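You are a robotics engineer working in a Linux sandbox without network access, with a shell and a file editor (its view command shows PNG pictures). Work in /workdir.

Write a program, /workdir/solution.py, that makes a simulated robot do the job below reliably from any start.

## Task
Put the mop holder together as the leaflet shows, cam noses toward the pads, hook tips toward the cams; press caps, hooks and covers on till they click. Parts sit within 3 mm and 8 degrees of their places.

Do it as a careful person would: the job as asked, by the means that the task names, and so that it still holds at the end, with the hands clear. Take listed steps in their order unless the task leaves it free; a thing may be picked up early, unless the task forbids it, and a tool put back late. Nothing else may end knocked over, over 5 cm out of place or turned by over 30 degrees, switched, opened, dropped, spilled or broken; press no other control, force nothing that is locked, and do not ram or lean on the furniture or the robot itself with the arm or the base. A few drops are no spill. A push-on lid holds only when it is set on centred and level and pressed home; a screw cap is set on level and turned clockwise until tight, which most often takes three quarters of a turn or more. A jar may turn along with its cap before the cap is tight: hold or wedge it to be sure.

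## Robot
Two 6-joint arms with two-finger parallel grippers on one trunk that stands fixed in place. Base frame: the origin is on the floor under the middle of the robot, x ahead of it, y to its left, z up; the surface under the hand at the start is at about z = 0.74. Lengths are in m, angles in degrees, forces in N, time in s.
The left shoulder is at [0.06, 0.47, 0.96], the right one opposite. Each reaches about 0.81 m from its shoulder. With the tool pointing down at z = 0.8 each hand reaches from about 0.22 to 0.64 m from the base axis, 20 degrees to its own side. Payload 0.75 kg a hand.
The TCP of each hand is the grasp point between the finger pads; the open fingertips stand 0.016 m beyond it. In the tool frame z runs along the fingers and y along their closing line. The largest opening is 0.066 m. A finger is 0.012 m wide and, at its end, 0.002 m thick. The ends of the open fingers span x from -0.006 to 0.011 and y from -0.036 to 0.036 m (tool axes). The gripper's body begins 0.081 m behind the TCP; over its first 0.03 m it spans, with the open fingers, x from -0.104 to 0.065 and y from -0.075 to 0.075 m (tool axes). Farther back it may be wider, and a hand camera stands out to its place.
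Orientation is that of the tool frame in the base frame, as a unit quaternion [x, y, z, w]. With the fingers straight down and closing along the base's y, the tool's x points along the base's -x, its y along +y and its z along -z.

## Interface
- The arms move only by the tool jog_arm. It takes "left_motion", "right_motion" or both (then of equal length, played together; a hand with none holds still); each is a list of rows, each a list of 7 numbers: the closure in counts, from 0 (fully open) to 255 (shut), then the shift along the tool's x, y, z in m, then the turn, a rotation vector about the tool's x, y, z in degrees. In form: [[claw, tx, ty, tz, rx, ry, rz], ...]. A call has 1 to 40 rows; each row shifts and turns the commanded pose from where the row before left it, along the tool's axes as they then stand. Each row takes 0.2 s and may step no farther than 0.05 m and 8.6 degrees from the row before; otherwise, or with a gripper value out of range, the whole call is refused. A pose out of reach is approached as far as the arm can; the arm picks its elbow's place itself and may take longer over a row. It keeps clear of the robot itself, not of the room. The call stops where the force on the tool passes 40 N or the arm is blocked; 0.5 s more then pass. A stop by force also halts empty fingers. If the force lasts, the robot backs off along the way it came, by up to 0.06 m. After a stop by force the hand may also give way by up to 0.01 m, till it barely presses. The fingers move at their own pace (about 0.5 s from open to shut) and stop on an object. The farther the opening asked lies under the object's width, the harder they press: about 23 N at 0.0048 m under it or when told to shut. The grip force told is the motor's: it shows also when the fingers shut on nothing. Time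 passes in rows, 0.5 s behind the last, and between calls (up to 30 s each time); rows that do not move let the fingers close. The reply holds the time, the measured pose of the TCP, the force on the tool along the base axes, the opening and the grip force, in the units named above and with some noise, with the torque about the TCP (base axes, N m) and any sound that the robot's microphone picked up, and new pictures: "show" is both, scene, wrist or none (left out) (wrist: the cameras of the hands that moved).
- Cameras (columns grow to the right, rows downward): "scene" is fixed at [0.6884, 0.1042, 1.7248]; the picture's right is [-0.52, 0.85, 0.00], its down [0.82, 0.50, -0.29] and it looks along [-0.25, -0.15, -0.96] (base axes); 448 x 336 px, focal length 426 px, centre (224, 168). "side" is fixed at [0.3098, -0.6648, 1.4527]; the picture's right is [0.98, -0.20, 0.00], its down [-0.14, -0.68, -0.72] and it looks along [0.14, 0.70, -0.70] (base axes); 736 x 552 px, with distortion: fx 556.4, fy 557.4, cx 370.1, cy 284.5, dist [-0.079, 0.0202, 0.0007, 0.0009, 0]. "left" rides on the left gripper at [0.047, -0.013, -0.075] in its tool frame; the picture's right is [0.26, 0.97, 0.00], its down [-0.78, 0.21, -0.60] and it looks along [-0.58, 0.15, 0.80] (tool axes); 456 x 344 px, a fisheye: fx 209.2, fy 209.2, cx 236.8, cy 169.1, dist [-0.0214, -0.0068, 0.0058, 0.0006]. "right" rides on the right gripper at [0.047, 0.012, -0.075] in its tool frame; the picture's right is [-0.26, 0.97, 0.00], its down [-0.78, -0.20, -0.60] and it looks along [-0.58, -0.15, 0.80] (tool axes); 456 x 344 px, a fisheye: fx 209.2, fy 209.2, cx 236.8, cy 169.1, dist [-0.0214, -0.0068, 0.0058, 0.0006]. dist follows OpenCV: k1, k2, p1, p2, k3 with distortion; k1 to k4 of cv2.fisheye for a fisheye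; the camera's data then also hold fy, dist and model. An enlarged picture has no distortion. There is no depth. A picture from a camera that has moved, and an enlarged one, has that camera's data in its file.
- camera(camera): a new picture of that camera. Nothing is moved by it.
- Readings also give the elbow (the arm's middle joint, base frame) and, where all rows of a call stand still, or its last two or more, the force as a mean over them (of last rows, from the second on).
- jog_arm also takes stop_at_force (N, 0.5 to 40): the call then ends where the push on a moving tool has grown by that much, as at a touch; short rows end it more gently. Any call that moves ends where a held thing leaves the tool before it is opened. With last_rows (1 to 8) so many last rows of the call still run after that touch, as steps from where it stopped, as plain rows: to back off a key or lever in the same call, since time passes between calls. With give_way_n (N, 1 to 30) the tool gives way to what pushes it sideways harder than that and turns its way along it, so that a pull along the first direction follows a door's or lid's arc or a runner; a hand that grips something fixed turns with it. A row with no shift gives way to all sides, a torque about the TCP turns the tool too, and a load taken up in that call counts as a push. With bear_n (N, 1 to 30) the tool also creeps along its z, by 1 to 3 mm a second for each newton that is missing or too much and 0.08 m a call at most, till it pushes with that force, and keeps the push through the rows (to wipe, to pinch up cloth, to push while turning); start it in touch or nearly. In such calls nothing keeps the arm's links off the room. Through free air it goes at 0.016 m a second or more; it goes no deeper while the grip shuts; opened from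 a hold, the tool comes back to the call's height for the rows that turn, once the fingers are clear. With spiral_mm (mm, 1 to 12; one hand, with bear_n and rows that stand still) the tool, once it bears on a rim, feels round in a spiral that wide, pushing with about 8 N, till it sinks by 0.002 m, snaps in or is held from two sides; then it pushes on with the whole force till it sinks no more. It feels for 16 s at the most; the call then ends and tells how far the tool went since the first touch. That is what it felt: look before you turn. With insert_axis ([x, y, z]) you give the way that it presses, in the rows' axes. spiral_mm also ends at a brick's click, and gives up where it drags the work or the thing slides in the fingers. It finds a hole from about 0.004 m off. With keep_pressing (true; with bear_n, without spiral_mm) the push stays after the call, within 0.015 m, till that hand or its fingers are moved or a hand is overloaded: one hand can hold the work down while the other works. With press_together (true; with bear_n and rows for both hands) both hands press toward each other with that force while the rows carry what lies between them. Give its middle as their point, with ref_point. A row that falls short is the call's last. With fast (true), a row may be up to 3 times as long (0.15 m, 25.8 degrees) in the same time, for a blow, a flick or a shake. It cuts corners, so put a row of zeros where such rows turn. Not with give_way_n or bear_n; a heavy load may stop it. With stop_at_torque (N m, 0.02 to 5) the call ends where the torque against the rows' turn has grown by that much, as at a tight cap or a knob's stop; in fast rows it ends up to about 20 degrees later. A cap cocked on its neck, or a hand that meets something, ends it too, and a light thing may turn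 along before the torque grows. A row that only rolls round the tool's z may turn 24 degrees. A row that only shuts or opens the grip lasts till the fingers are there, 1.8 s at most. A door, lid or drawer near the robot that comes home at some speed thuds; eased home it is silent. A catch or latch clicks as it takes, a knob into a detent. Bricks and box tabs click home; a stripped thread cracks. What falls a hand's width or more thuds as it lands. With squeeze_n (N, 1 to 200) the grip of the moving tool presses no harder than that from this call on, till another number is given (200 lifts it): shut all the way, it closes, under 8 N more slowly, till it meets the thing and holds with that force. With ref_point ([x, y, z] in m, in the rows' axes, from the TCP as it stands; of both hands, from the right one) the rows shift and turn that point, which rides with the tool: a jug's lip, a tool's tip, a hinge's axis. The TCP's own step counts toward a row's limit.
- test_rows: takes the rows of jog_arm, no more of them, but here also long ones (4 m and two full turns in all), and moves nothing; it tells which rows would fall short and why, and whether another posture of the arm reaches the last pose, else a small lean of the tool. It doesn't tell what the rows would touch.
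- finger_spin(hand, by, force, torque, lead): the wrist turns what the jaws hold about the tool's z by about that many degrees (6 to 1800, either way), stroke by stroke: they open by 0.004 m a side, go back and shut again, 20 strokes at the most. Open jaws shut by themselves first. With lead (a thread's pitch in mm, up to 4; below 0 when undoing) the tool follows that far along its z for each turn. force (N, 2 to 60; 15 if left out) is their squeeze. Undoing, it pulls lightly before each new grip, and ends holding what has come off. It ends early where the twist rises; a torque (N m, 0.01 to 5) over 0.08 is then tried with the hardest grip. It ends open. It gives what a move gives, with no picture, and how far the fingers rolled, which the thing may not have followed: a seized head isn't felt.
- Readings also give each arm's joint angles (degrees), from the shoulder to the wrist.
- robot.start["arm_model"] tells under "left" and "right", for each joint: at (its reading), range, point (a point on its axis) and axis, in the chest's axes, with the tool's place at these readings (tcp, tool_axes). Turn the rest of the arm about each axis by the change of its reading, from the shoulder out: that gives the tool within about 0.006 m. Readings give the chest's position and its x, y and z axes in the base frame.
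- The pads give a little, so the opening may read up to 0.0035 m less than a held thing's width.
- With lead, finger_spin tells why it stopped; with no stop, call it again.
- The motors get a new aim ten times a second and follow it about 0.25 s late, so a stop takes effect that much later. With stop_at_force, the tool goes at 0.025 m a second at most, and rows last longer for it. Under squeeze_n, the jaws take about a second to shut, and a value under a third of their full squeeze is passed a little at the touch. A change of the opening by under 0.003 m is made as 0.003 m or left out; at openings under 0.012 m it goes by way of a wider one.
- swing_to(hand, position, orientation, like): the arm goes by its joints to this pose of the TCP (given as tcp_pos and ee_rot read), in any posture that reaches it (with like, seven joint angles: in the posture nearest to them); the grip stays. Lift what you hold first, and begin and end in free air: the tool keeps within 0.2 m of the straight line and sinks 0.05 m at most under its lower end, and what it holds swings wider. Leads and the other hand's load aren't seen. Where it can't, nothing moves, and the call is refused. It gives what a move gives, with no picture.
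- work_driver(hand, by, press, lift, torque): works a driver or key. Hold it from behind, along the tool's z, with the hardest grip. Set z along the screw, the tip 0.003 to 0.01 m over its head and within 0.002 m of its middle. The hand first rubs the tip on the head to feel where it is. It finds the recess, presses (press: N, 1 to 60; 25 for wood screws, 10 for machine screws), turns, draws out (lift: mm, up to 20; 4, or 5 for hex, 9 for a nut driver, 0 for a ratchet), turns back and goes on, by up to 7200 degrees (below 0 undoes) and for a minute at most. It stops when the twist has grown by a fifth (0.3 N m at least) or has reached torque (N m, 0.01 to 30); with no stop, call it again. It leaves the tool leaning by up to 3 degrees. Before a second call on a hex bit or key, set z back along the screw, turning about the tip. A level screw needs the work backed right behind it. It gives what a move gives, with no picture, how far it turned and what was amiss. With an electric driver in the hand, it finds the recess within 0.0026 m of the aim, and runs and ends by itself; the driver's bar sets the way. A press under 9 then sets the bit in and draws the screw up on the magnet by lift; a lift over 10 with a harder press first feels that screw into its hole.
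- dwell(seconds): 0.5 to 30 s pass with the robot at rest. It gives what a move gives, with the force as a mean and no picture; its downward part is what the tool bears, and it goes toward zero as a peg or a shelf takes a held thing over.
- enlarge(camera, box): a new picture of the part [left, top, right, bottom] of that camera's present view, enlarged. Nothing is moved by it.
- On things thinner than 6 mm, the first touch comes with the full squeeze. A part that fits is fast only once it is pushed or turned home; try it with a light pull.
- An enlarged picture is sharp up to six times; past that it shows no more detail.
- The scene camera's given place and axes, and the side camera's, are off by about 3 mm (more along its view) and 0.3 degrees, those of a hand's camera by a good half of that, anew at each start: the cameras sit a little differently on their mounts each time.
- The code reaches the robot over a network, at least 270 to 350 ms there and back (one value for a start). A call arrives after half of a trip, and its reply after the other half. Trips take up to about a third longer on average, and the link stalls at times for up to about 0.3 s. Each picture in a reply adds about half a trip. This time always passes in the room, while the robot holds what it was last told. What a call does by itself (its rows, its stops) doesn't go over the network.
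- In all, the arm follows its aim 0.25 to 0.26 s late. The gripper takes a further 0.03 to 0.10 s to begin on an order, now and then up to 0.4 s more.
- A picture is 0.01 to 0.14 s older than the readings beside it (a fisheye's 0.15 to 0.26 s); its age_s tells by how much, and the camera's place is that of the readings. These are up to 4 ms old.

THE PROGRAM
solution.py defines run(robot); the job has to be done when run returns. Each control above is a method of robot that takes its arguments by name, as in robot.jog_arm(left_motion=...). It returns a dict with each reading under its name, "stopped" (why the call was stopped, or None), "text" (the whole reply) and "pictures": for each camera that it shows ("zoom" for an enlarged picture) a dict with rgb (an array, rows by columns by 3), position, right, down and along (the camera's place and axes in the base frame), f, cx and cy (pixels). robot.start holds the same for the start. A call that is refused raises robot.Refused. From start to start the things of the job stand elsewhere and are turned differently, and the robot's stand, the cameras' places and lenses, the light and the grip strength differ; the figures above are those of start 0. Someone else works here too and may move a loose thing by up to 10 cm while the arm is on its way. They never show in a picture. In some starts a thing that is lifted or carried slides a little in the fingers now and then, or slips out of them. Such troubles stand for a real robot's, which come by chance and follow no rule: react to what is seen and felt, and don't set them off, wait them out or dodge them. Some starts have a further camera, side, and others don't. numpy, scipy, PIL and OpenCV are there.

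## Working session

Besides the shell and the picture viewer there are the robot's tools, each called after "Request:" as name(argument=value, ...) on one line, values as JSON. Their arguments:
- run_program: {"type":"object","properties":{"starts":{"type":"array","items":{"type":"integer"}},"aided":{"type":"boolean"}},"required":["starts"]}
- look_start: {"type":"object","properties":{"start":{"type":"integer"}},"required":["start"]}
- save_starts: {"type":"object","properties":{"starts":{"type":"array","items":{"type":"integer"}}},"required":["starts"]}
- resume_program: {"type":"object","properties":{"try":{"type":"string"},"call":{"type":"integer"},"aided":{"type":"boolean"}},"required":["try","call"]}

Start 0 reads:
clock: 0.0
left_tcp_pos: [0.302, 0.1836, 1.0714]
left_ee_rot: [0.002, 1.0, 0.005, -0.005]
left_contact_force: [-0.4, -0.5, 0.3]
left_torque: [0.02, 0.04, 0.03]
left_finger_gap: 0.066
left_finger_force: 0.1
left_joint angles: [49.8, 3.6, 0.0, 83.4, 0.1, 93.8, 49.5]
left_elbow: [0.1108, 0.4099, 1.2559]
right_tcp_pos: [0.3203, -0.1473, 1.0542]
right_ee_rot: [-0.002, 1.0, -0.006, -0.004]
right_contact_force: [-0.2, -0.2, 0.1]
right_torque: [-0.03, 0.03, -0.02]
right_finger_gap: 0.066
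right_finger_force: 0.0
right_joint angles: [51.1, 11.5, 0.0, 76.3, 0.0, 93.2, 50.8]
right_elbow: [0.134, -0.3779, 1.2419]
chest position: [-0.0, 0.0, 0.9599]
chest axes: [[1.0, 0.0, 0.0], [0.0, 1.0, 0.0], [0.0, 0.0, 1.0]]
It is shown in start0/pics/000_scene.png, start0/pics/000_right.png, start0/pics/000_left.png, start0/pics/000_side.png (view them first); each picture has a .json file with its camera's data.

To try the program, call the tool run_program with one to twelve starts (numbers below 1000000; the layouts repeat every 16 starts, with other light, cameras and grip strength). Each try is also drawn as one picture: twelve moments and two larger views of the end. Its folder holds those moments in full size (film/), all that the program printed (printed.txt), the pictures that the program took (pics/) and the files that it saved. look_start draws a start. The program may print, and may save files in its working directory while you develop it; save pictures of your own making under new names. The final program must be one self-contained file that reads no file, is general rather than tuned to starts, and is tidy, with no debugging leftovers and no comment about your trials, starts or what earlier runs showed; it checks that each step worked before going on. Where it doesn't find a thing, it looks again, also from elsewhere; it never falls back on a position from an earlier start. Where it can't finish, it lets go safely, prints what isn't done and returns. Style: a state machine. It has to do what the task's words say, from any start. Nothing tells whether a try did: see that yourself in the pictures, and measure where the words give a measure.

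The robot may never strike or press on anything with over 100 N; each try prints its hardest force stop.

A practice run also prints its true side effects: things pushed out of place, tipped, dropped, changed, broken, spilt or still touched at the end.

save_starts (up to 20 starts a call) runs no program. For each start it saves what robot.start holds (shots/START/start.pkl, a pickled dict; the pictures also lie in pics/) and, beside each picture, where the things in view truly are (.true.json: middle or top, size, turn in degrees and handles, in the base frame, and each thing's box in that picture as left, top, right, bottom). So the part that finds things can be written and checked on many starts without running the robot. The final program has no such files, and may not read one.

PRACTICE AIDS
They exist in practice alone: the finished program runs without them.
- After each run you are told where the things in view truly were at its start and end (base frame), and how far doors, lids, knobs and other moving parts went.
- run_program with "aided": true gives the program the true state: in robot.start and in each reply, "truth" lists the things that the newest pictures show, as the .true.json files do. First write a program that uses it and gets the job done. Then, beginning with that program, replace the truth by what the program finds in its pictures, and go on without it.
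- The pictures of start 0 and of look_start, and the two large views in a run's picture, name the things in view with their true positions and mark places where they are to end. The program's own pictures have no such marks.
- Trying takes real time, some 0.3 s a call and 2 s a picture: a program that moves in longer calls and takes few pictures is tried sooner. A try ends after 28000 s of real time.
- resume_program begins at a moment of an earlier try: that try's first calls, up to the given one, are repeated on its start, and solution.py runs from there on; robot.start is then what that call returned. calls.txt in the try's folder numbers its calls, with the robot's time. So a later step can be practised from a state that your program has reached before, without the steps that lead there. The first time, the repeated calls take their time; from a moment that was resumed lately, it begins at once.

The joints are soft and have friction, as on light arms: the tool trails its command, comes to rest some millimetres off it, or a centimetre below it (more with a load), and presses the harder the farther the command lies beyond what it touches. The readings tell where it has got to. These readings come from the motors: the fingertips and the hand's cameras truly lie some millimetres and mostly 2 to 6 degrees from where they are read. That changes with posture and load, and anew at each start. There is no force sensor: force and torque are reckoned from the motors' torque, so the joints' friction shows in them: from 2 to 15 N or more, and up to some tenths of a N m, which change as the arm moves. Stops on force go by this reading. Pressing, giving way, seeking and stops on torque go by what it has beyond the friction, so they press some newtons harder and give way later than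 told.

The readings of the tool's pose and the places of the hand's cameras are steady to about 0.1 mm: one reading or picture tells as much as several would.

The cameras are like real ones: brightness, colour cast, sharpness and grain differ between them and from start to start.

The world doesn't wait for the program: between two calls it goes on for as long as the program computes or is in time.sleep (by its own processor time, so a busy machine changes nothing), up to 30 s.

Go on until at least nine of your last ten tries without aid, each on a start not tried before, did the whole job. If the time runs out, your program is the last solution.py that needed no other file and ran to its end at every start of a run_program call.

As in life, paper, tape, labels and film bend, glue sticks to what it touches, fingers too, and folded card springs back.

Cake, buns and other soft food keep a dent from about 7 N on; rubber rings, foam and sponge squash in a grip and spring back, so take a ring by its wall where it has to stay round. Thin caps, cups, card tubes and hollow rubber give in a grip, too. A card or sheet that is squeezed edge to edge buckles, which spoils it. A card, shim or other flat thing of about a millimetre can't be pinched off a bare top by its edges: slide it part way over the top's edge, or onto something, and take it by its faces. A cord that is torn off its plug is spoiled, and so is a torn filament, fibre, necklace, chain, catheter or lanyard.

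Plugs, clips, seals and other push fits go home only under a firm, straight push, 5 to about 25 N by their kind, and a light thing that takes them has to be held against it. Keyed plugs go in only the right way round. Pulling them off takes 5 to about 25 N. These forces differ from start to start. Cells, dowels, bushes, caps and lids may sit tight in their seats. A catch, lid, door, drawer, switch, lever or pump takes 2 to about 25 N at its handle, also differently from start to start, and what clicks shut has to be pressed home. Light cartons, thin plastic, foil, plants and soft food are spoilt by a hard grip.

```bash
cd /workdir; ls -laR . | head -50; cat start0/pics/*.json; nproc; free -g; python3 -c "import cv2, scipy, numpy; print(cv2.__version__, scipy.__version__, numpy.__version__)"; pip list 2>/dev/null
```

```text
.:
total 16
drwxr-xr-x  4 agent agent 4096 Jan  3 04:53 .
drwxr-xr-x 22 root  root  4096 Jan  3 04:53 ..
drwxr-xr-x  2 agent agent 4096 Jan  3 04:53 pics
drwxr-xr-x  3 agent agent 4096 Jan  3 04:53 start0

./pics:
total 8
drwxr-xr-x 2 agent agent 4096 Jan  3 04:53 .
drwxr-xr-x 4 agent agent 4096 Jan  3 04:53 ..

./start0:
total 12
drwxr-xr-x 3 agent agent 4096 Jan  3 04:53 .
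drwxr-xr-x 4 agent agent 4096 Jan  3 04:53 ..
drwxr-xr-x 2 agent agent 4096 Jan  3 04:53 pics

./start0/pics:
total 1192
drwxr-xr-x 2 agent agent   4096 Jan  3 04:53 .
drwxr-xr-x 3 agent agent   4096 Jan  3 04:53 ..
-rw-r--r-- 1 agent agent    275 Jan  1  1970 000_left.json
-rw-r--r-- 1 agent agent 208948 Jan  1  1970 000_left.png
-rw-r--r-- 1 agent agent    276 Jan  1  1970 000_right.json
-rw-r--r-- 1 agent agent 207010 Jan  1  1970 000_right.png
-rw-r--r-- 1 agent agent    198 Jan  1  1970 000_scene.json
-rw-r--r-- 1 agent agent 266428 Jan  1  1970 000_scene.png
-rw-r--r-- 1 agent agent    276 Jan  1  1970 000_side.json
-rw-r--r-- 1 agent agent 503079 Jan  1  1970 000_side.png
{"position": [0.2556, 0.1704, 1.1482], "right": [-0.2538, 0.9672, 0.0126], "down": [0.7819, 0.1975, 0.5913], "along": [0.5694, 0.1599, -0.8063], "f": 209.2, "cx": 236.8, "cy": 169.1, "fy": 209.2, "dist": [-0.0214, -0.0068, 0.0058, 0.0006], "model": "fisheye", "age_s": 0.248}{"position": [0.274, -0.1323, 1.1297], "right": [0.2512, 0.9679, -0.0145], "down": [0.7821, -0.194, 0.5923], "along": [0.5704, -0.1602, -0.8056], "f": 209.2, "cx": 236.8, "cy": 169.1, "fy": 209.2, "dist": [-0.0214, -0.0068, 0.0058, 0.0006], "model": "fisheye", "age_s": 0.214}{"position": [0.6884, 0.1042, 1.7248], "right": [-0.5197, 0.8543, 0.0], "down": [0.8181, 0.4977, -0.2883], "along": [-0.2463, -0.1498, -0.9575], "f": 425.6, "cx": 224.0, "cy": 168.0, "age_s": 0.019}{"position": [0.3098, -0.6648, 1.4527], "right": [0.9807, -0.1953, 0.0], "down": [-0.1359, -0.6821, -0.7185], "along": [0.1404, 0.7047, -0.6955], "f": 556.4, "cx": 370.1, "cy": 284.5, "fy": 557.4, "dist": [-0.079, 0.0202, 0.0007, 0.0009, 0], "model": "radial", "age_s": 0.016}2
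               total        used        free      shared  buff/cache   available
Mem:               3           0           3           0           0           3
Swap:              0           0           0
4.12.0 1.16.1 2.3.5
```

View /workdir/start0/pics/000_scene.png

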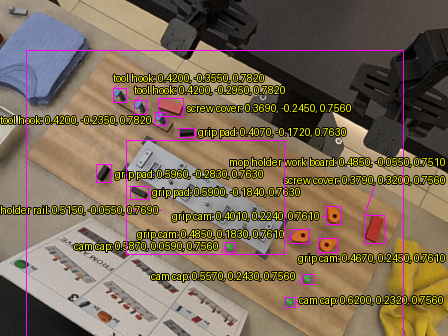

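View /workdir/start0/pics/000_right.png

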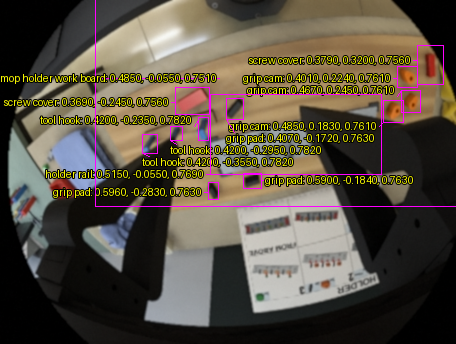

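View /workdir/start0/pics/000_left.png

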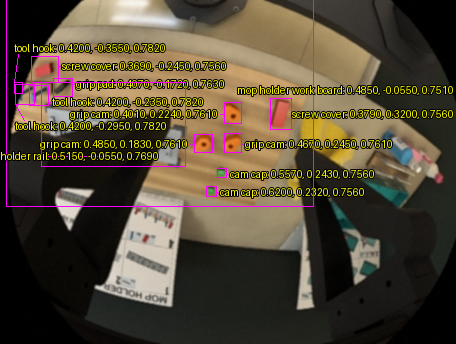

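View /workdir/start0/pics/000_side.png

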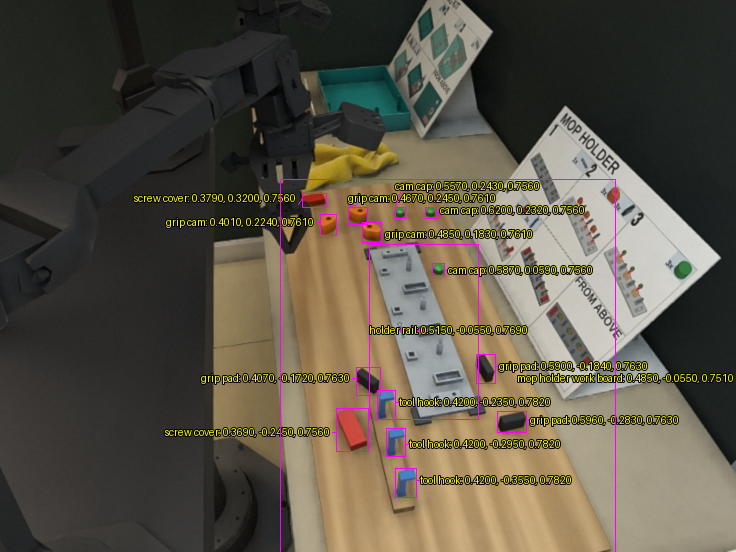

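Request:
save_starts(starts=[0,1,2,3,4,5,6,7,8,9,10,11,12,13,14,15])

```text
shots/0: start.pkl, pics/000_scene.true.json, pics/000_right.true.json, pics/000_left.true.json, pics/000_side.true.json
shots/1: start.pkl, pics/000_scene.true.json, pics/000_right.true.json, pics/000_left.true.json, pics/000_side.true.json
shots/2: start.pkl, pics/000_scene.true.json, pics/000_right.true.json, pics/000_left.true.json, pics/000_side.true.json
shots/3: start.pkl, pics/000_scene.true.json, pics/000_right.true.json, pics/000_left.true.json, pics/000_side.true.json
shots/4: start.pkl, pics/000_scene.true.json, pics/000_right.true.json, pics/000_left.true.json, pics/000_side.true.json
shots/5: start.pkl, pics/000_scene.true.json, pics/000_right.true.json, pics/000_left.true.json, pics/000_side.true.json
shots/6: start.pkl, pics/000_scene.true.json, pics/000_right.true.json, pics/000_left.true.json, pics/000_side.true.json
shots/7: start.pkl, pics/000_scene.true.json, pics/000_right.true.json, pics/000_left.true.json, pics/000_side.true.json
shots/8: start.pkl, pics/000_scene.true.json, pics/000_right.true.json, pics/000_left.true.json, pics/000_side.true.json
shots/9: start.pkl, pics/000_scene.true.json, pics/000_right.true.json, pics/000_left.true.json, pics/000_side.true.json
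shots/10: start.pkl, pics/000_scene.true.json, pics/000_right.true.json, pics/000_left.true.json, pics/000_side.true.json
shots/11: start.pkl, pics/000_scene.true.json, pics/000_right.true.json, pics/000_left.true.json, pics/000_side.true.json
shots/12: start.pkl, pics/000_scene.true.json, pics/000_right.true.json, pics/000_left.true.json, pics/000_side.true.json
shots/13: start.pkl, pics/000_scene.true.json, pics/000_right.true.json, pics/000_left.true.json, pics/000_side.true.json
shots/14: start.pkl, pics/000_scene.true.json, pics/000_right.true.json, pics/000_left.true.json, pics/000_side.true.json
shots/15: start.pkl, pics/000_scene.true.json, pics/000_right.true.json, pics/000_left.true.json, pics/000_side.true.json
```

```bash
cd /workdir; ls -la shots/0 shots/0/pics; cat shots/0/pics/000_scene.true.json; python3 -c "
import pickle
d=pickle.load(open('shots/0/start.pkl','rb'))
for k,v in d.items():
    if k=='pictures':
        for c,p in v.items():
            print(c,{a:(b if a!='rgb' else b.shape) for a,b in p.items()})
    else: print(k,repr(v))
"
```

```text
shots/0:
total 2568
drwxr-xr-x  3 agent agent    4096 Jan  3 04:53 .
drwxr-xr-x 18 agent agent    4096 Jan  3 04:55 ..
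drwxr-xr-x  2 agent agent    4096 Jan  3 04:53 pics
-rw-r--r--  1 agent agent 2616949 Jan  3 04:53 start.pkl

shots/0/pics:
total 1152
drwxr-xr-x 2 agent agent   4096 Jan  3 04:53 .
drwxr-xr-x 3 agent agent   4096 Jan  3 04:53 ..
-rw-r--r-- 1 agent agent    275 Jan  1  1970 000_left.json
-rw-r--r-- 1 agent agent 194900 Jan  1  1970 000_left.png
-rw-r--r-- 1 agent agent   2655 Jan  1  1970 000_left.true.json
-rw-r--r-- 1 agent agent    276 Jan  1  1970 000_right.json
-rw-r--r-- 1 agent agent 190521 Jan  1  1970 000_right.png
-rw-r--r-- 1 agent agent   2668 Jan  1  1970 000_right.true.json
-rw-r--r-- 1 agent agent    198 Jan  1  1970 000_scene.json
-rw-r--r-- 1 agent agent 249654 Jan  1  1970 000_scene.png
-rw-r--r-- 1 agent agent   2760 Jan  1  1970 000_scene.true.json
-rw-r--r-- 1 agent agent    276 Jan  1  1970 000_side.json
-rw-r--r-- 1 agent agent 497538 Jan  1  1970 000_side.png
-rw-r--r-- 1 agent agent   2765 Jan  1  1970 000_side.true.json
{"time_s": 0.0, "things": [{"name": "grip cam", "centre": [0.485, 0.183, 0.761], "size": [0.039, 0.028, 0.024], "yaw": -45.0, "tilt": 0, "foot_top_z": [0.749, 0.773], "box": [291, 229, 309, 243]}, {"name": "grip pad", "centre": [0.59, -0.184, 0.763], "size": [0.012, 0.036, 0.028], "yaw": -173.0, "tilt": 0, "foot_top_z": [0.749, 0.777], "box": [130, 186, 148, 199]}, {"name": "grip cam", "centre": [0.401, 0.224, 0.761], "size": [0.039, 0.028, 0.024], "yaw": -130.0, "tilt": 0, "foot_top_z": [0.749, 0.773], "box": [326, 206, 341, 224]}, {"name": "grip pad", "centre": [0.596, -0.283, 0.763], "size": [0.012, 0.036, 0.028], "yaw": 92.0, "tilt": 0, "foot_top_z": [0.749, 0.777], "box": [96, 164, 111, 182]}, {"name": "grip cam", "centre": [0.467, 0.245, 0.761], "size": [0.039, 0.028, 0.024], "yaw": 149.0, "tilt": 0, "foot_top_z": [0.749, 0.773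], "box": [318, 238, 337, 252]}, {"name": "grip pad", "centre": [0.407, -0.172, 0.763], "size": [0.012, 0.036, 0.028], "yaw": 36.0, "tilt": 0, "foot_top_z": [0.749, 0.777], "box": [179, 128, 194, 137]}, {"name": "cam cap", "centre": [0.557, 0.243, 0.756], "size": [0.021, 0.021, 0.014], "yaw": -50.0, "tilt": 0, "foot_top_z": [0.749, 0.763], "box": [302, 274, 313, 284]}, {"name": "cam cap", "centre": [0.62, 0.232, 0.756], "size": [0.021, 0.021, 0.014], "yaw": -45.0, "tilt": 0, "foot_top_z": [0.749, 0.763], "box": [284, 297, 295, 307]}, {"name": "cam cap", "centre": [0.587, 0.059, 0.756], "size": [0.021, 0.021, 0.014], "yaw": -146.0, "tilt": 0, "foot_top_z": [0.749, 0.763], "box": [225, 242, 234, 252]}, {"name": "tool hook", "centre": [0.42, -0.235, 0.782], "size": [0.012, 0.022, 0.061], "yaw": -90.0, "tilt": 0, "foot_top_z": [0.752, 0.813], "box": [155, 112, 166, 125]}, {"name": "tool hook", "centre": [0.42, -0.295, 0.782], "size": [0.012, 0.022, 0.061], "yaw": -90.0, "tilt": 0, "foot_top_z": [0.752, 0.813], "box": [134, 100, 146, 114]}, {"name": "tool hook", "centre": [0.42, -0.355, 0.782], "size": [0.012, 0.022, 0.061], "yaw": -90.0, "tilt": 0, "foot_top_z": [0.752, 0.813], "box": [113, 88, 126, 102]}, {"name": "screw cover", "centre": [0.379, 0.32, 0.756], "size": [0.025, 0.058, 0.015], "yaw": 97.0, "tilt": 0, "foot_top_z": [0.749, 0.764], "box": [364, 215, 384, 243]}, {"name": "screw cover", "centre": [0.369, -0.245, 0.756], "size": [0.025, 0.058, 0.015], "yaw": 12.0, "tilt": 0, "foot_top_z": [0.749, 0.764], "box": [158, 98, 183, 116]}, {"name": "mop holder work board", "centre": [0.485, -0.055, 0.751], "size": [0.84, 0.35, 0.023], "yaw": -90.0, "tilt": 0, "foot_top_z": [0.74, 0.763], "box": [26, 50, 403, 336]}, {"name": "holder rail", "centre": [0.515, -0.055, 0.769],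 "size": [0.38, 0.09, 0.041], "yaw": -90.0, "tilt": 0, "foot_top_z": [0.749, 0.79], "box": [126, 140, 284, 254]}]}stopped None
text 'clock: 0.0\nleft_tcp_pos: [0.302, 0.1836, 1.0714]\nleft_ee_rot: [0.002, 1.0, 0.005, -0.005]\nleft_contact_force: [-0.4, -0.5, 0.3]\nleft_torque: [0.02, 0.04, 0.03]\nleft_finger_gap: 0.066\nleft_finger_force: 0.1\nleft_joint angles: [49.8, 3.6, 0.0, 83.4, 0.1, 93.8, 49.5]\nleft_elbow: [0.1108, 0.4099, 1.2559]\nright_tcp_pos: [0.3203, -0.1473, 1.0542]\nright_ee_rot: [-0.002, 1.0, -0.006, -0.004]\nright_contact_force: [-0.2, -0.2, 0.1]\nright_torque: [-0.03, 0.03, -0.02]\nright_finger_gap: 0.066\nright_finger_force: 0.0\nright_joint angles: [51.1, 11.5, 0.0, 76.3, 0.0, 93.2, 50.8]\nright_elbow: [0.134, -0.3779, 1.2419]\nchest position: [-0.0, 0.0, 0.9599]\nchest axes: [[1.0, 0.0, 0.0], [0.0, 1.0, 0.0], [0.0, 0.0, 1.0]]'
clock 0.0
left_tcp_pos [0.302, 0.1836, 1.0714]
left_ee_rot [0.002, 1.0, 0.005, -0.005]
left_contact_force [-0.4, -0.5, 0.3]
left_torque [0.02, 0.04, 0.03]
left_finger_gap 0.066
left_finger_force 0.1
left_joint angles [49.8, 3.6, 0.0, 83.4, 0.1, 93.8, 49.5]
left_elbow [0.1108, 0.4099, 1.2559]
right_tcp_pos [0.3203, -0.1473, 1.0542]
right_ee_rot [-0.002, 1.0, -0.006, -0.004]
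right_contact_force [-0.2, -0.2, 0.1]
right_torque [-0.03, 0.03, -0.02]
right_finger_gap 0.066
right_finger_force 0.0
right_joint angles [51.1, 11.5, 0.0, 76.3, 0.0, 93.2, 50.8]
right_elbow [0.134, -0.3779, 1.2419]
chest position [-0.0, 0.0, 0.9599]
chest axes [[1.0, 0.0, 0.0], [0.0, 1.0, 0.0], [0.0, 0.0, 1.0]]
scene {'position': array([0.6884, 0.1042, 1.7248]), 'right': array([-0.5197,  0.8543,  0.    ]), 'down': array([ 0.8181,  0.4977, -0.2883]), 'along': array([-0.2463, -0.1498, -0.9575]), 'f': 425.6, 'cx': 224.0, 'cy': 168.0, 'age_s': 0.019, 'rgb': (336, 448, 3)}
right {'position': array([ 0.274 , -0.1323,  1.1297]), 'right': array([ 0.2512,  0.9679, -0.0145]), 'down': array([ 0.7821, -0.194 ,  0.5923]), 'along': array([ 0.5704, -0.1602, -0.8056]), 'f': 209.2, 'cx': 236.8, 'cy': 169.1, 'fy': 209.2, 'dist': array([-0.0214, -0.0068,  0.0058,  0.0006]), 'model': 'fisheye', 'age_s': 0.214, 'rgb': (344, 456, 3)}
left {'position': array([0.2556, 0.1704, 1.1482]), 'right': array([-0.2538,  0.9672,  0.0126]), 'down': array([0.7819, 0.1975, 0.5913]), 'along': array([ 0.5694,  0.1599, -0.8063]), 'f': 209.2, 'cx': 236.8, 'cy': 169.1, 'fy': 209.2, 'dist': array([-0.0214, -0.0068,  0.0058,  0.0006]), 'model': 'fisheye', 'age_s': 0.248, 'rgb': (344, 456, 3)}
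side {'position': array([ 0.3098, -0.6648,  1.4527]), 'right': array([ 0.9807, -0.1953,  0.    ]), 'down': array([-0.1359, -0.6821, -0.7185]), 'along': array([ 0.1404,  0.7047, -0.6955]), 'f': 556.4, 'cx': 370.1, 'cy': 284.5, 'fy': 557.4, 'dist': array([-0.079 ,  0.0202,  0.0007,  0.0009,  0.    ]), 'model': 'radial', 'age_s': 0.016, 'rgb': (552, 736, 3)}
arm_model {'left': {'at': [49.76, 3.62, 0.0, 83.44, 0.06, 93.81, 49.55], 'range': [[-175.0, 175.0], [-104.0, 70.0], [0.0, 0.0], [2.0, 178.0], [-175.0, 175.0], [-105.0, 126.0], [-175.0, 175.0]], 'point': [[0.06, 0.47, -0.0481], [0.06, 0.47, 0.0], [0.06, 0.47, 0.0], [0.1106, 0.4102, 0.2956], [0.2397, 0.2577, 0.3059], [0.3042, 0.1815, 0.311], [0.3031, 0.1826, 0.2063]], 'axis': [[0.0, 0.0, -1.0], [0.7633, 0.646, 0.0], [0.0, 0.0, 0.0], [0.7633, 0.646, 0.0], [-0.6452, 0.7623, -0.0513], [0.7634, 0.646, -0.0011], [0.0107, -0.0109, 0.9999]], 'slides': [False, False, False, False, False, False, False], 'tcp': [0.3021, 0.1837, 0.1113], 'tool_axes': [[-0.9999, 0.0029, 0.0099], [0.003, 0.9999, 0.0109], [-0.0099, 0.0109, -0.9999]]}, 'right': {'at': [51.1, 11.47, 0.0, 76.28, 0.02, 93.16, 50.81], 'range': [[-175.0, 175.0], [-104.0, 70.0], [0.0, 0.0], [2.0, 178.0], [-175.0, 175.0], [-105.0, 126.0], [-175.0, 175.0]], 'point': [[0.06, -0.47, -0.048], [0.06, -0.47, 0.0], [0.06, -0.47, 0.0], [0.1341, -0.3781, 0.2822], [0.2596, -0.2226, 0.29], [0.3224, -0.1449, 0.2939], [0.3213, -0.1461, 0.1892]], 'axis': [[0.0, 0.0, 1.0], [-0.7782, 0.628, 0.0], [0.0, 0.0, 0.0], [-0.7782, 0.628, 0.0], [0.6275, 0.7776, 0.0392], [-0.7782, 0.628, 0.0003], [-0.0102, -0.0121, -0.9999]], 'slides': [False, False, False, False, False, False, False], 'tcp': [0.3204, -0.1473, 0.0942], 'tool_axes': [[-0.9999, -0.0042, 0.0095], [-0.0043, 0.9999, -0.0121], [-0.0094, -0.0121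, -0.9999]]}}
```

```bash
cd /workdir; python3 -c "
import json,glob,pickle
for s in range(16):
    T={}
    for c in ['scene','side','left','right']:
        try: t=json.load(open(f'shots/{s}/pics/000_{c}.true.json'))['things']
        except Exception as e: print('no',c); continue
        for x in t: T[(x['name'],tuple(x['centre']))]=x
    d=pickle.load(open(f'shots/{s}/start.pkl','rb'))
    print('START',s,list(d['pictures']), d['pictures']['scene']['position'],d['pictures']['scene']['f'], d['chest position'], d['left_tcp_pos'],d['right_tcp_pos'])
    for k in sorted(T): print('  ',k,T[k]['size'],T[k]['yaw'],T[k]['foot_top_z'])
"
python3 -c "
from PIL import Image
W=Image.new('RGB',(448*4,336*4))
for s in range(16):
    W.paste(Image.open(f'/workdir/shots/{s}/pics/000_scene.png'),(448*(s%4),336*(s//4)))
W.save('/workdir/pics/scenes.png')
"
```

```text
START 0 ['scene', 'right', 'left', 'side'] [0.6884 0.1042 1.7248] 425.6 [-0.0, 0.0, 0.9599] [0.302, 0.1836, 1.0714] [0.3203, -0.1473, 1.0542]
   ('cam cap', (0.557, 0.243, 0.756)) [0.021, 0.021, 0.014] -50.0 [0.749, 0.763]
   ('cam cap', (0.587, 0.059, 0.756)) [0.021, 0.021, 0.014] -146.0 [0.749, 0.763]
   ('cam cap', (0.62, 0.232, 0.756)) [0.021, 0.021, 0.014] -45.0 [0.749, 0.763]
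   ('grip cam', (0.401, 0.224, 0.761)) [0.039, 0.028, 0.024] -130.0 [0.749, 0.773]
   ('grip cam', (0.467, 0.245, 0.761)) [0.039, 0.028, 0.024] 149.0 [0.749, 0.773]
   ('grip cam', (0.485, 0.183, 0.761)) [0.039, 0.028, 0.024] -45.0 [0.749, 0.773]
   ('grip pad', (0.407, -0.172, 0.763)) [0.012, 0.036, 0.028] 36.0 [0.749, 0.777]
   ('grip pad', (0.59, -0.184, 0.763)) [0.012, 0.036, 0.028] -173.0 [0.749, 0.777]
   ('grip pad', (0.596, -0.283, 0.763)) [0.012, 0.036, 0.028] 92.0 [0.749, 0.777]
   ('holder rail', (0.515, -0.055, 0.769)) [0.38, 0.09, 0.041] -90.0 [0.749, 0.79]
   ('mop holder work board', (0.485, -0.055, 0.751)) [0.84, 0.35, 0.023] -90.0 [0.74, 0.763]
   ('screw cover', (0.369, -0.245, 0.756)) [0.025, 0.058, 0.015] 12.0 [0.749, 0.764]
   ('screw cover', (0.379, 0.32, 0.756)) [0.025, 0.058, 0.015] 97.0 [0.749, 0.764]
   ('tool hook', (0.42, -0.355, 0.782)) [0.012, 0.022, 0.061] -90.0 [0.752, 0.813]
   ('tool hook', (0.42, -0.295, 0.782)) [0.012, 0.022, 0.061] -90.0 [0.752, 0.813]
   ('tool hook', (0.42, -0.235, 0.782)) [0.012, 0.022, 0.061] -90.0 [0.752, 0.813]
START 1 ['scene', 'right', 'left', 'side'] [ 0.4324 -0.1018  1.8232] 297.8 [0.0001, 0.0001, 0.9602] [0.3754, 0.1825, 1.0083] [0.2706, -0.0998, 1.0751]
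   ('cam cap', (0.326, 0.076, 0.756)) [0.021, 0.021, 0.014] 40.0 [0.749, 0.763]
   ('cam cap', (0.401, 0.19, 0.756)) [0.021, 0.021, 0.014] 46.0 [0.749, 0.763]
   ('cam cap', (0.585, 0.276, 0.756)) [0.021, 0.021, 0.014] 12.0 [0.749, 0.763]
   ('grip cam', (0.423, 0.29, 0.761)) [0.039, 0.028, 0.024] -90.0 [0.749, 0.773]
   ('grip cam', (0.529, 0.347, 0.761)) [0.039, 0.028, 0.024] -100.0 [0.749, 0.773]
   ('grip cam', (0.635, 0.294, 0.761)) [0.039, 0.028, 0.024] 94.0 [0.749, 0.773]
   ('grip pad', (0.565, -0.302, 0.763)) [0.012, 0.036, 0.028] 143.0 [0.749, 0.777]
   ('grip pad', (0.574, -0.393, 0.763)) [0.012, 0.036, 0.028] -84.0 [0.749, 0.777]
   ('grip pad', (0.639, -0.276, 0.763)) [0.012, 0.036, 0.028] 179.0 [0.749, 0.777]
   ('holder rail', (0.515, -0.055, 0.769)) [0.38, 0.09, 0.041] -90.0 [0.749, 0.79]
   ('mop holder work board', (0.485, -0.055, 0.751)) [0.84, 0.35, 0.023] -90.0 [0.74, 0.763]
   ('screw cover', (0.303, -0.194, 0.754)) [0.025, 0.058, 0.015] -23.0 [0.74, 0.769]
   ('screw cover', (0.327, 0.181, 0.756)) [0.025, 0.058, 0.015] 7.0 [0.749, 0.764]
   ('tool hook', (0.42, -0.355, 0.782)) [0.012, 0.022, 0.061] -90.0 [0.752, 0.813]
   ('tool hook', (0.42, -0.295, 0.782)) [0.012, 0.022, 0.061] -90.0 [0.752, 0.813]
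   ('tool hook', (0.42, -0.235, 0.782)) [0.012, 0.022, 0.061] -90.0 [0.752, 0.813]
START 2 ['scene', 'right', 'left', 'side'] [ 0.1952 -0.3036  2.0987] 442.4 [-0.0002, -0.0001, 0.9601] [0.3563, 0.2171, 0.9937] [0.3332, -0.1129, 1.0051]
   ('cam cap', (0.441, 0.305, 0.756)) [0.021, 0.021, 0.014] -122.0 [0.749, 0.763]
   ('cam cap', (0.592, 0.21, 0.756)) [0.021, 0.021, 0.014] -29.0 [0.749, 0.763]
   ('cam cap', (0.608, 0.357, 0.756)) [0.021, 0.021, 0.014] 41.0 [0.749, 0.763]
   ('grip cam', (0.494, 0.343, 0.761)) [0.039, 0.028, 0.024] 153.0 [0.749, 0.773]
   ('grip cam', (0.506, 0.184, 0.761)) [0.039, 0.028, 0.024] -55.0 [0.749, 0.773]
   ('grip cam', (0.669, 0.243, 0.761)) [0.039, 0.028, 0.024] 121.0 [0.749, 0.773]
   ('grip pad', (0.381, -0.259, 0.763)) [0.012, 0.036, 0.028] 55.0 [0.749, 0.777]
   ('grip pad', (0.551, -0.29, 0.763)) [0.012, 0.036, 0.028] 95.0 [0.749, 0.777]
   ('grip pad', (0.64, -0.01, 0.763)) [0.012, 0.036, 0.028] 28.0 [0.749, 0.777]
   ('holder rail', (0.565, -0.055, 0.769)) [0.38, 0.09, 0.041] -90.0 [0.749, 0.79]
   ('mop holder work board', (0.535, -0.055, 0.751)) [0.84, 0.35, 0.023] -90.0 [0.74, 0.763]
   ('screw cover', (0.439, -0.126, 0.756)) [0.025, 0.058, 0.015] 119.0 [0.749, 0.764]
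   ('screw cover', (0.689, 0.18, 0.756)) [0.025, 0.058, 0.015] 78.0 [0.749, 0.764]
   ('tool hook', (0.47, -0.355, 0.782)) [0.012, 0.022, 0.061] -90.0 [0.752, 0.813]
   ('tool hook', (0.47, -0.295, 0.782)) [0.012, 0.022, 0.061] -90.0 [0.752, 0.813]
   ('tool hook', (0.47, -0.235, 0.782)) [0.012, 0.022, 0.061] -90.0 [0.752, 0.813]
START 3 ['scene', 'right', 'left', 'side'] [0.2662 0.2067 1.8127] 426.9 [0.0001, 0.0, 0.9601] [0.3337, 0.2515, 1.0729] [0.2847, -0.0482, 1.0695]
   ('cam cap', (0.375, 0.472, 0.756)) [0.021, 0.021, 0.014] -89.0 [0.749, 0.763]
   ('cam cap', (0.48, 0.336, 0.756)) [0.021, 0.021, 0.014] -85.0 [0.749, 0.763]
   ('cam cap', (0.485, 0.432, 0.756)) [0.021, 0.021, 0.014] 77.0 [0.749, 0.763]
   ('grip cam', (0.543, 0.337, 0.761)) [0.039, 0.028, 0.024] 152.0 [0.749, 0.773]
   ('grip cam', (0.621, 0.419, 0.761)) [0.039, 0.028, 0.024] -23.0 [0.749, 0.773]
   ('grip cam', (0.629, 0.354, 0.761)) [0.039, 0.028, 0.024] -140.0 [0.749, 0.773]
   ('grip pad', (0.374, -0.041, 0.763)) [0.012, 0.036, 0.028] -161.0 [0.749, 0.777]
   ('grip pad', (0.595, -0.009, 0.763)) [0.012, 0.036, 0.028] 72.0 [0.749, 0.777]
   ('grip pad', (0.617, -0.214, 0.763)) [0.012, 0.036, 0.028] 21.0 [0.749, 0.777]
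   ('holder rail', (0.515, 0.095, 0.769)) [0.38, 0.09, 0.041] -90.0 [0.749, 0.79]
   ('mop holder work board', (0.485, 0.095, 0.751)) [0.84, 0.35, 0.023] -90.0 [0.74, 0.763]
   ('screw cover', (0.319, -0.003, 0.756)) [0.025, 0.058, 0.015] 15.0 [0.749, 0.764]
   ('screw cover', (0.329, 0.185, 0.756)) [0.025, 0.058, 0.015] 46.0 [0.749, 0.764]
   ('tool hook', (0.42, -0.205, 0.782)) [0.012, 0.022, 0.061] -90.0 [0.752, 0.813]
   ('tool hook', (0.42, -0.145, 0.782)) [0.012, 0.022, 0.061] -90.0 [0.752, 0.813]
   ('tool hook', (0.42, -0.085, 0.782)) [0.012, 0.022, 0.061] -90.0 [0.752, 0.813]
START 4 ['scene', 'right', 'left', 'side'] [0.2805 0.0421 1.9605] 422.8 [-0.0001, 0.0, 0.9598] [0.3351, 0.7051, 0.9946] [0.3744, -0.183, 1.0]
   ('cam cap', (0.643, 0.171, 0.756)) [0.021, 0.021, 0.014] -101.0 [0.749, 0.763]
   ('cam cap', (0.658, 0.32, 0.756)) [0.021, 0.021, 0.014] -176.0 [0.749, 0.763]
   ('cam cap', (0.675, 0.272, 0.756)) [0.021, 0.021, 0.014] -2.0 [0.749, 0.763]
   ('glass spray bottle', (0.386, 0.655, 0.816)) [0.046, 0.046, 0.152] -78.0 [0.74, 0.892]
   ('grip cam', (0.451, 0.289, 0.761)) [0.039, 0.028, 0.024] 34.0 [0.749, 0.773]
   ('grip cam', (0.519, 0.333, 0.761)) [0.039, 0.028, 0.024] -101.0 [0.749, 0.773]
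   ('grip cam', (0.599, 0.213, 0.761)) [0.039, 0.028, 0.024] -171.0 [0.749, 0.773]
   ('grip pad', (0.421, -0.372, 0.763)) [0.012, 0.036, 0.028] 167.0 [0.749, 0.777]
   ('grip pad', (0.462, -0.16, 0.763)) [0.012, 0.036, 0.028] -173.0 [0.749, 0.777]
   ('grip pad', (0.534, -0.356, 0.763)) [0.012, 0.036, 0.028] -126.0 [0.749, 0.777]
   ('pink sponge', (0.382, 0.76, 0.77)) [0.084, 0.03, 0.06] -94.0 [0.74, 0.8]
   ('screw cover', (0.358, 0.043, 0.756)) [0.025, 0.058, 0.015] 126.0 [0.74, 0.772]
   ('screw cover', (0.455, -0.111, 0.756)) [0.025, 0.058, 0.015] 95.0 [0.749, 0.764]
   ('tool hook', (0.47, -0.355, 0.782)) [0.012, 0.022, 0.061] -90.0 [0.752, 0.813]
   ('tool hook', (0.47, -0.295, 0.782)) [0.012, 0.022, 0.061] -90.0 [0.752, 0.813]
   ('tool hook', (0.47, -0.235, 0.782)) [0.012, 0.022, 0.061] -90.0 [0.752, 0.813]
START 5 ['scene', 'right', 'left', 'side'] [ 0.1053 -0.2162  2.1249] 461.6 [-0.0, 0.0, 0.96] [0.2696, 0.1036, 1.0727] [0.3283, -0.1268, 0.9884]
   ('cam cap', (0.569, 0.211, 0.756)) [0.021, 0.021, 0.014] 15.0 [0.749, 0.763]
   ('cam cap', (0.618, 0.051, 0.756)) [0.021, 0.021, 0.014] 125.0 [0.749, 0.763]
   ('cam cap', (0.626, 0.351, 0.756)) [0.021, 0.021, 0.014] 86.0 [0.749, 0.763]
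   ('grip cam', (0.423, 0.29, 0.761)) [0.039, 0.028, 0.024] -158.0 [0.749, 0.773]
   ('grip cam', (0.426, 0.341, 0.761)) [0.039, 0.028, 0.024] -172.0 [0.749, 0.773]
   ('grip cam', (0.501, 0.25, 0.761)) [0.039, 0.028, 0.024] 134.0 [0.749, 0.773]
   ('grip pad', (0.354, -0.255, 0.763)) [0.012, 0.036, 0.028] -11.0 [0.749, 0.777]
   ('grip pad', (0.379, -0.33, 0.763)) [0.012, 0.036, 0.028] 159.0 [0.749, 0.777]
   ('grip pad', (0.594, -0.012, 0.763)) [0.012, 0.036, 0.028] -169.0 [0.749, 0.777]
   ('holder rail', (0.515, -0.055, 0.769)) [0.38, 0.09, 0.041] -90.0 [0.749, 0.79]
   ('mop holder work board', (0.485, -0.055, 0.751)) [0.84, 0.35, 0.023] -90.0 [0.74, 0.763]
   ('screw cover', (0.348, 0.082, 0.756)) [0.025, 0.058, 0.015] 69.0 [0.749, 0.764]
   ('screw cover', (0.619, -0.193, 0.756)) [0.025, 0.058, 0.015] -61.0 [0.749, 0.764]
   ('tool hook', (0.42, -0.355, 0.782)) [0.012, 0.022, 0.061] -90.0 [0.752, 0.813]
   ('tool hook', (0.42, -0.295, 0.782)) [0.012, 0.022, 0.061] -90.0 [0.752, 0.813]
   ('tool hook', (0.42, -0.235, 0.782)) [0.012, 0.022, 0.061] -90.0 [0.752, 0.813]
START 6 ['scene', 'right', 'left', 'side'] [ 0.6829 -0.516   1.5071] 385.5 [0.0, -0.0001, 0.9601] [0.4596, 0.3687, 0.9903] [0.2874, -0.0256, 1.0347]
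   ('cam cap', (0.47, 0.445, 0.756)) [0.021, 0.021, 0.014] -83.0 [0.749, 0.763]
   ('cam cap', (0.57, 0.291, 0.756)) [0.021, 0.021, 0.014] 36.0 [0.749, 0.763]
   ('cam cap', (0.613, 0.213, 0.756)) [0.021, 0.021, 0.014] 92.0 [0.749, 0.763]
   ('grip cam', (0.496, 0.382, 0.761)) [0.039, 0.028, 0.024] 70.0 [0.749, 0.773]
   ('grip cam', (0.593, 0.346, 0.761)) [0.039, 0.028, 0.024] 112.0 [0.749, 0.773]
   ('grip cam', (0.615, 0.447, 0.761)) [0.039, 0.028, 0.024] -170.0 [0.749, 0.773]
   ('grip pad', (0.344, -0.143, 0.763)) [0.012, 0.036, 0.028] -179.0 [0.749, 0.777]
   ('grip pad', (0.372, -0.049, 0.763)) [0.012, 0.036, 0.028] 157.0 [0.749, 0.777]
   ('grip pad', (0.595, -0.166, 0.763)) [0.012, 0.036, 0.028] 82.0 [0.749, 0.777]
   ('mop holder work board', (0.485, 0.045, 0.751)) [0.84, 0.35, 0.023] -90.0 [0.74, 0.763]
   ('screw cover', (0.319, 0.065, 0.756)) [0.025, 0.058, 0.015] 12.0 [0.749, 0.764]
   ('screw cover', (0.386, 0.25, 0.756)) [0.025, 0.058, 0.015] 77.0 [0.749, 0.764]
   ('tool hook', (0.42, -0.255, 0.782)) [0.012, 0.022, 0.061] -90.0 [0.752, 0.813]
   ('tool hook', (0.42, -0.195, 0.782)) [0.012, 0.022, 0.061] -90.0 [0.752, 0.813]
   ('tool hook', (0.42, -0.135, 0.782)) [0.012, 0.022, 0.061] -90.0 [0.752, 0.813]Traceback (most recent call last):
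  File "<string>", line 11, in <module>
    for k in sorted(T): print('  ',k,T[k]['size'],T[k]['yaw'],T[k]['foot_top_z'])
                                     ~~~~^^^^^^^^
KeyError: 'size'
```

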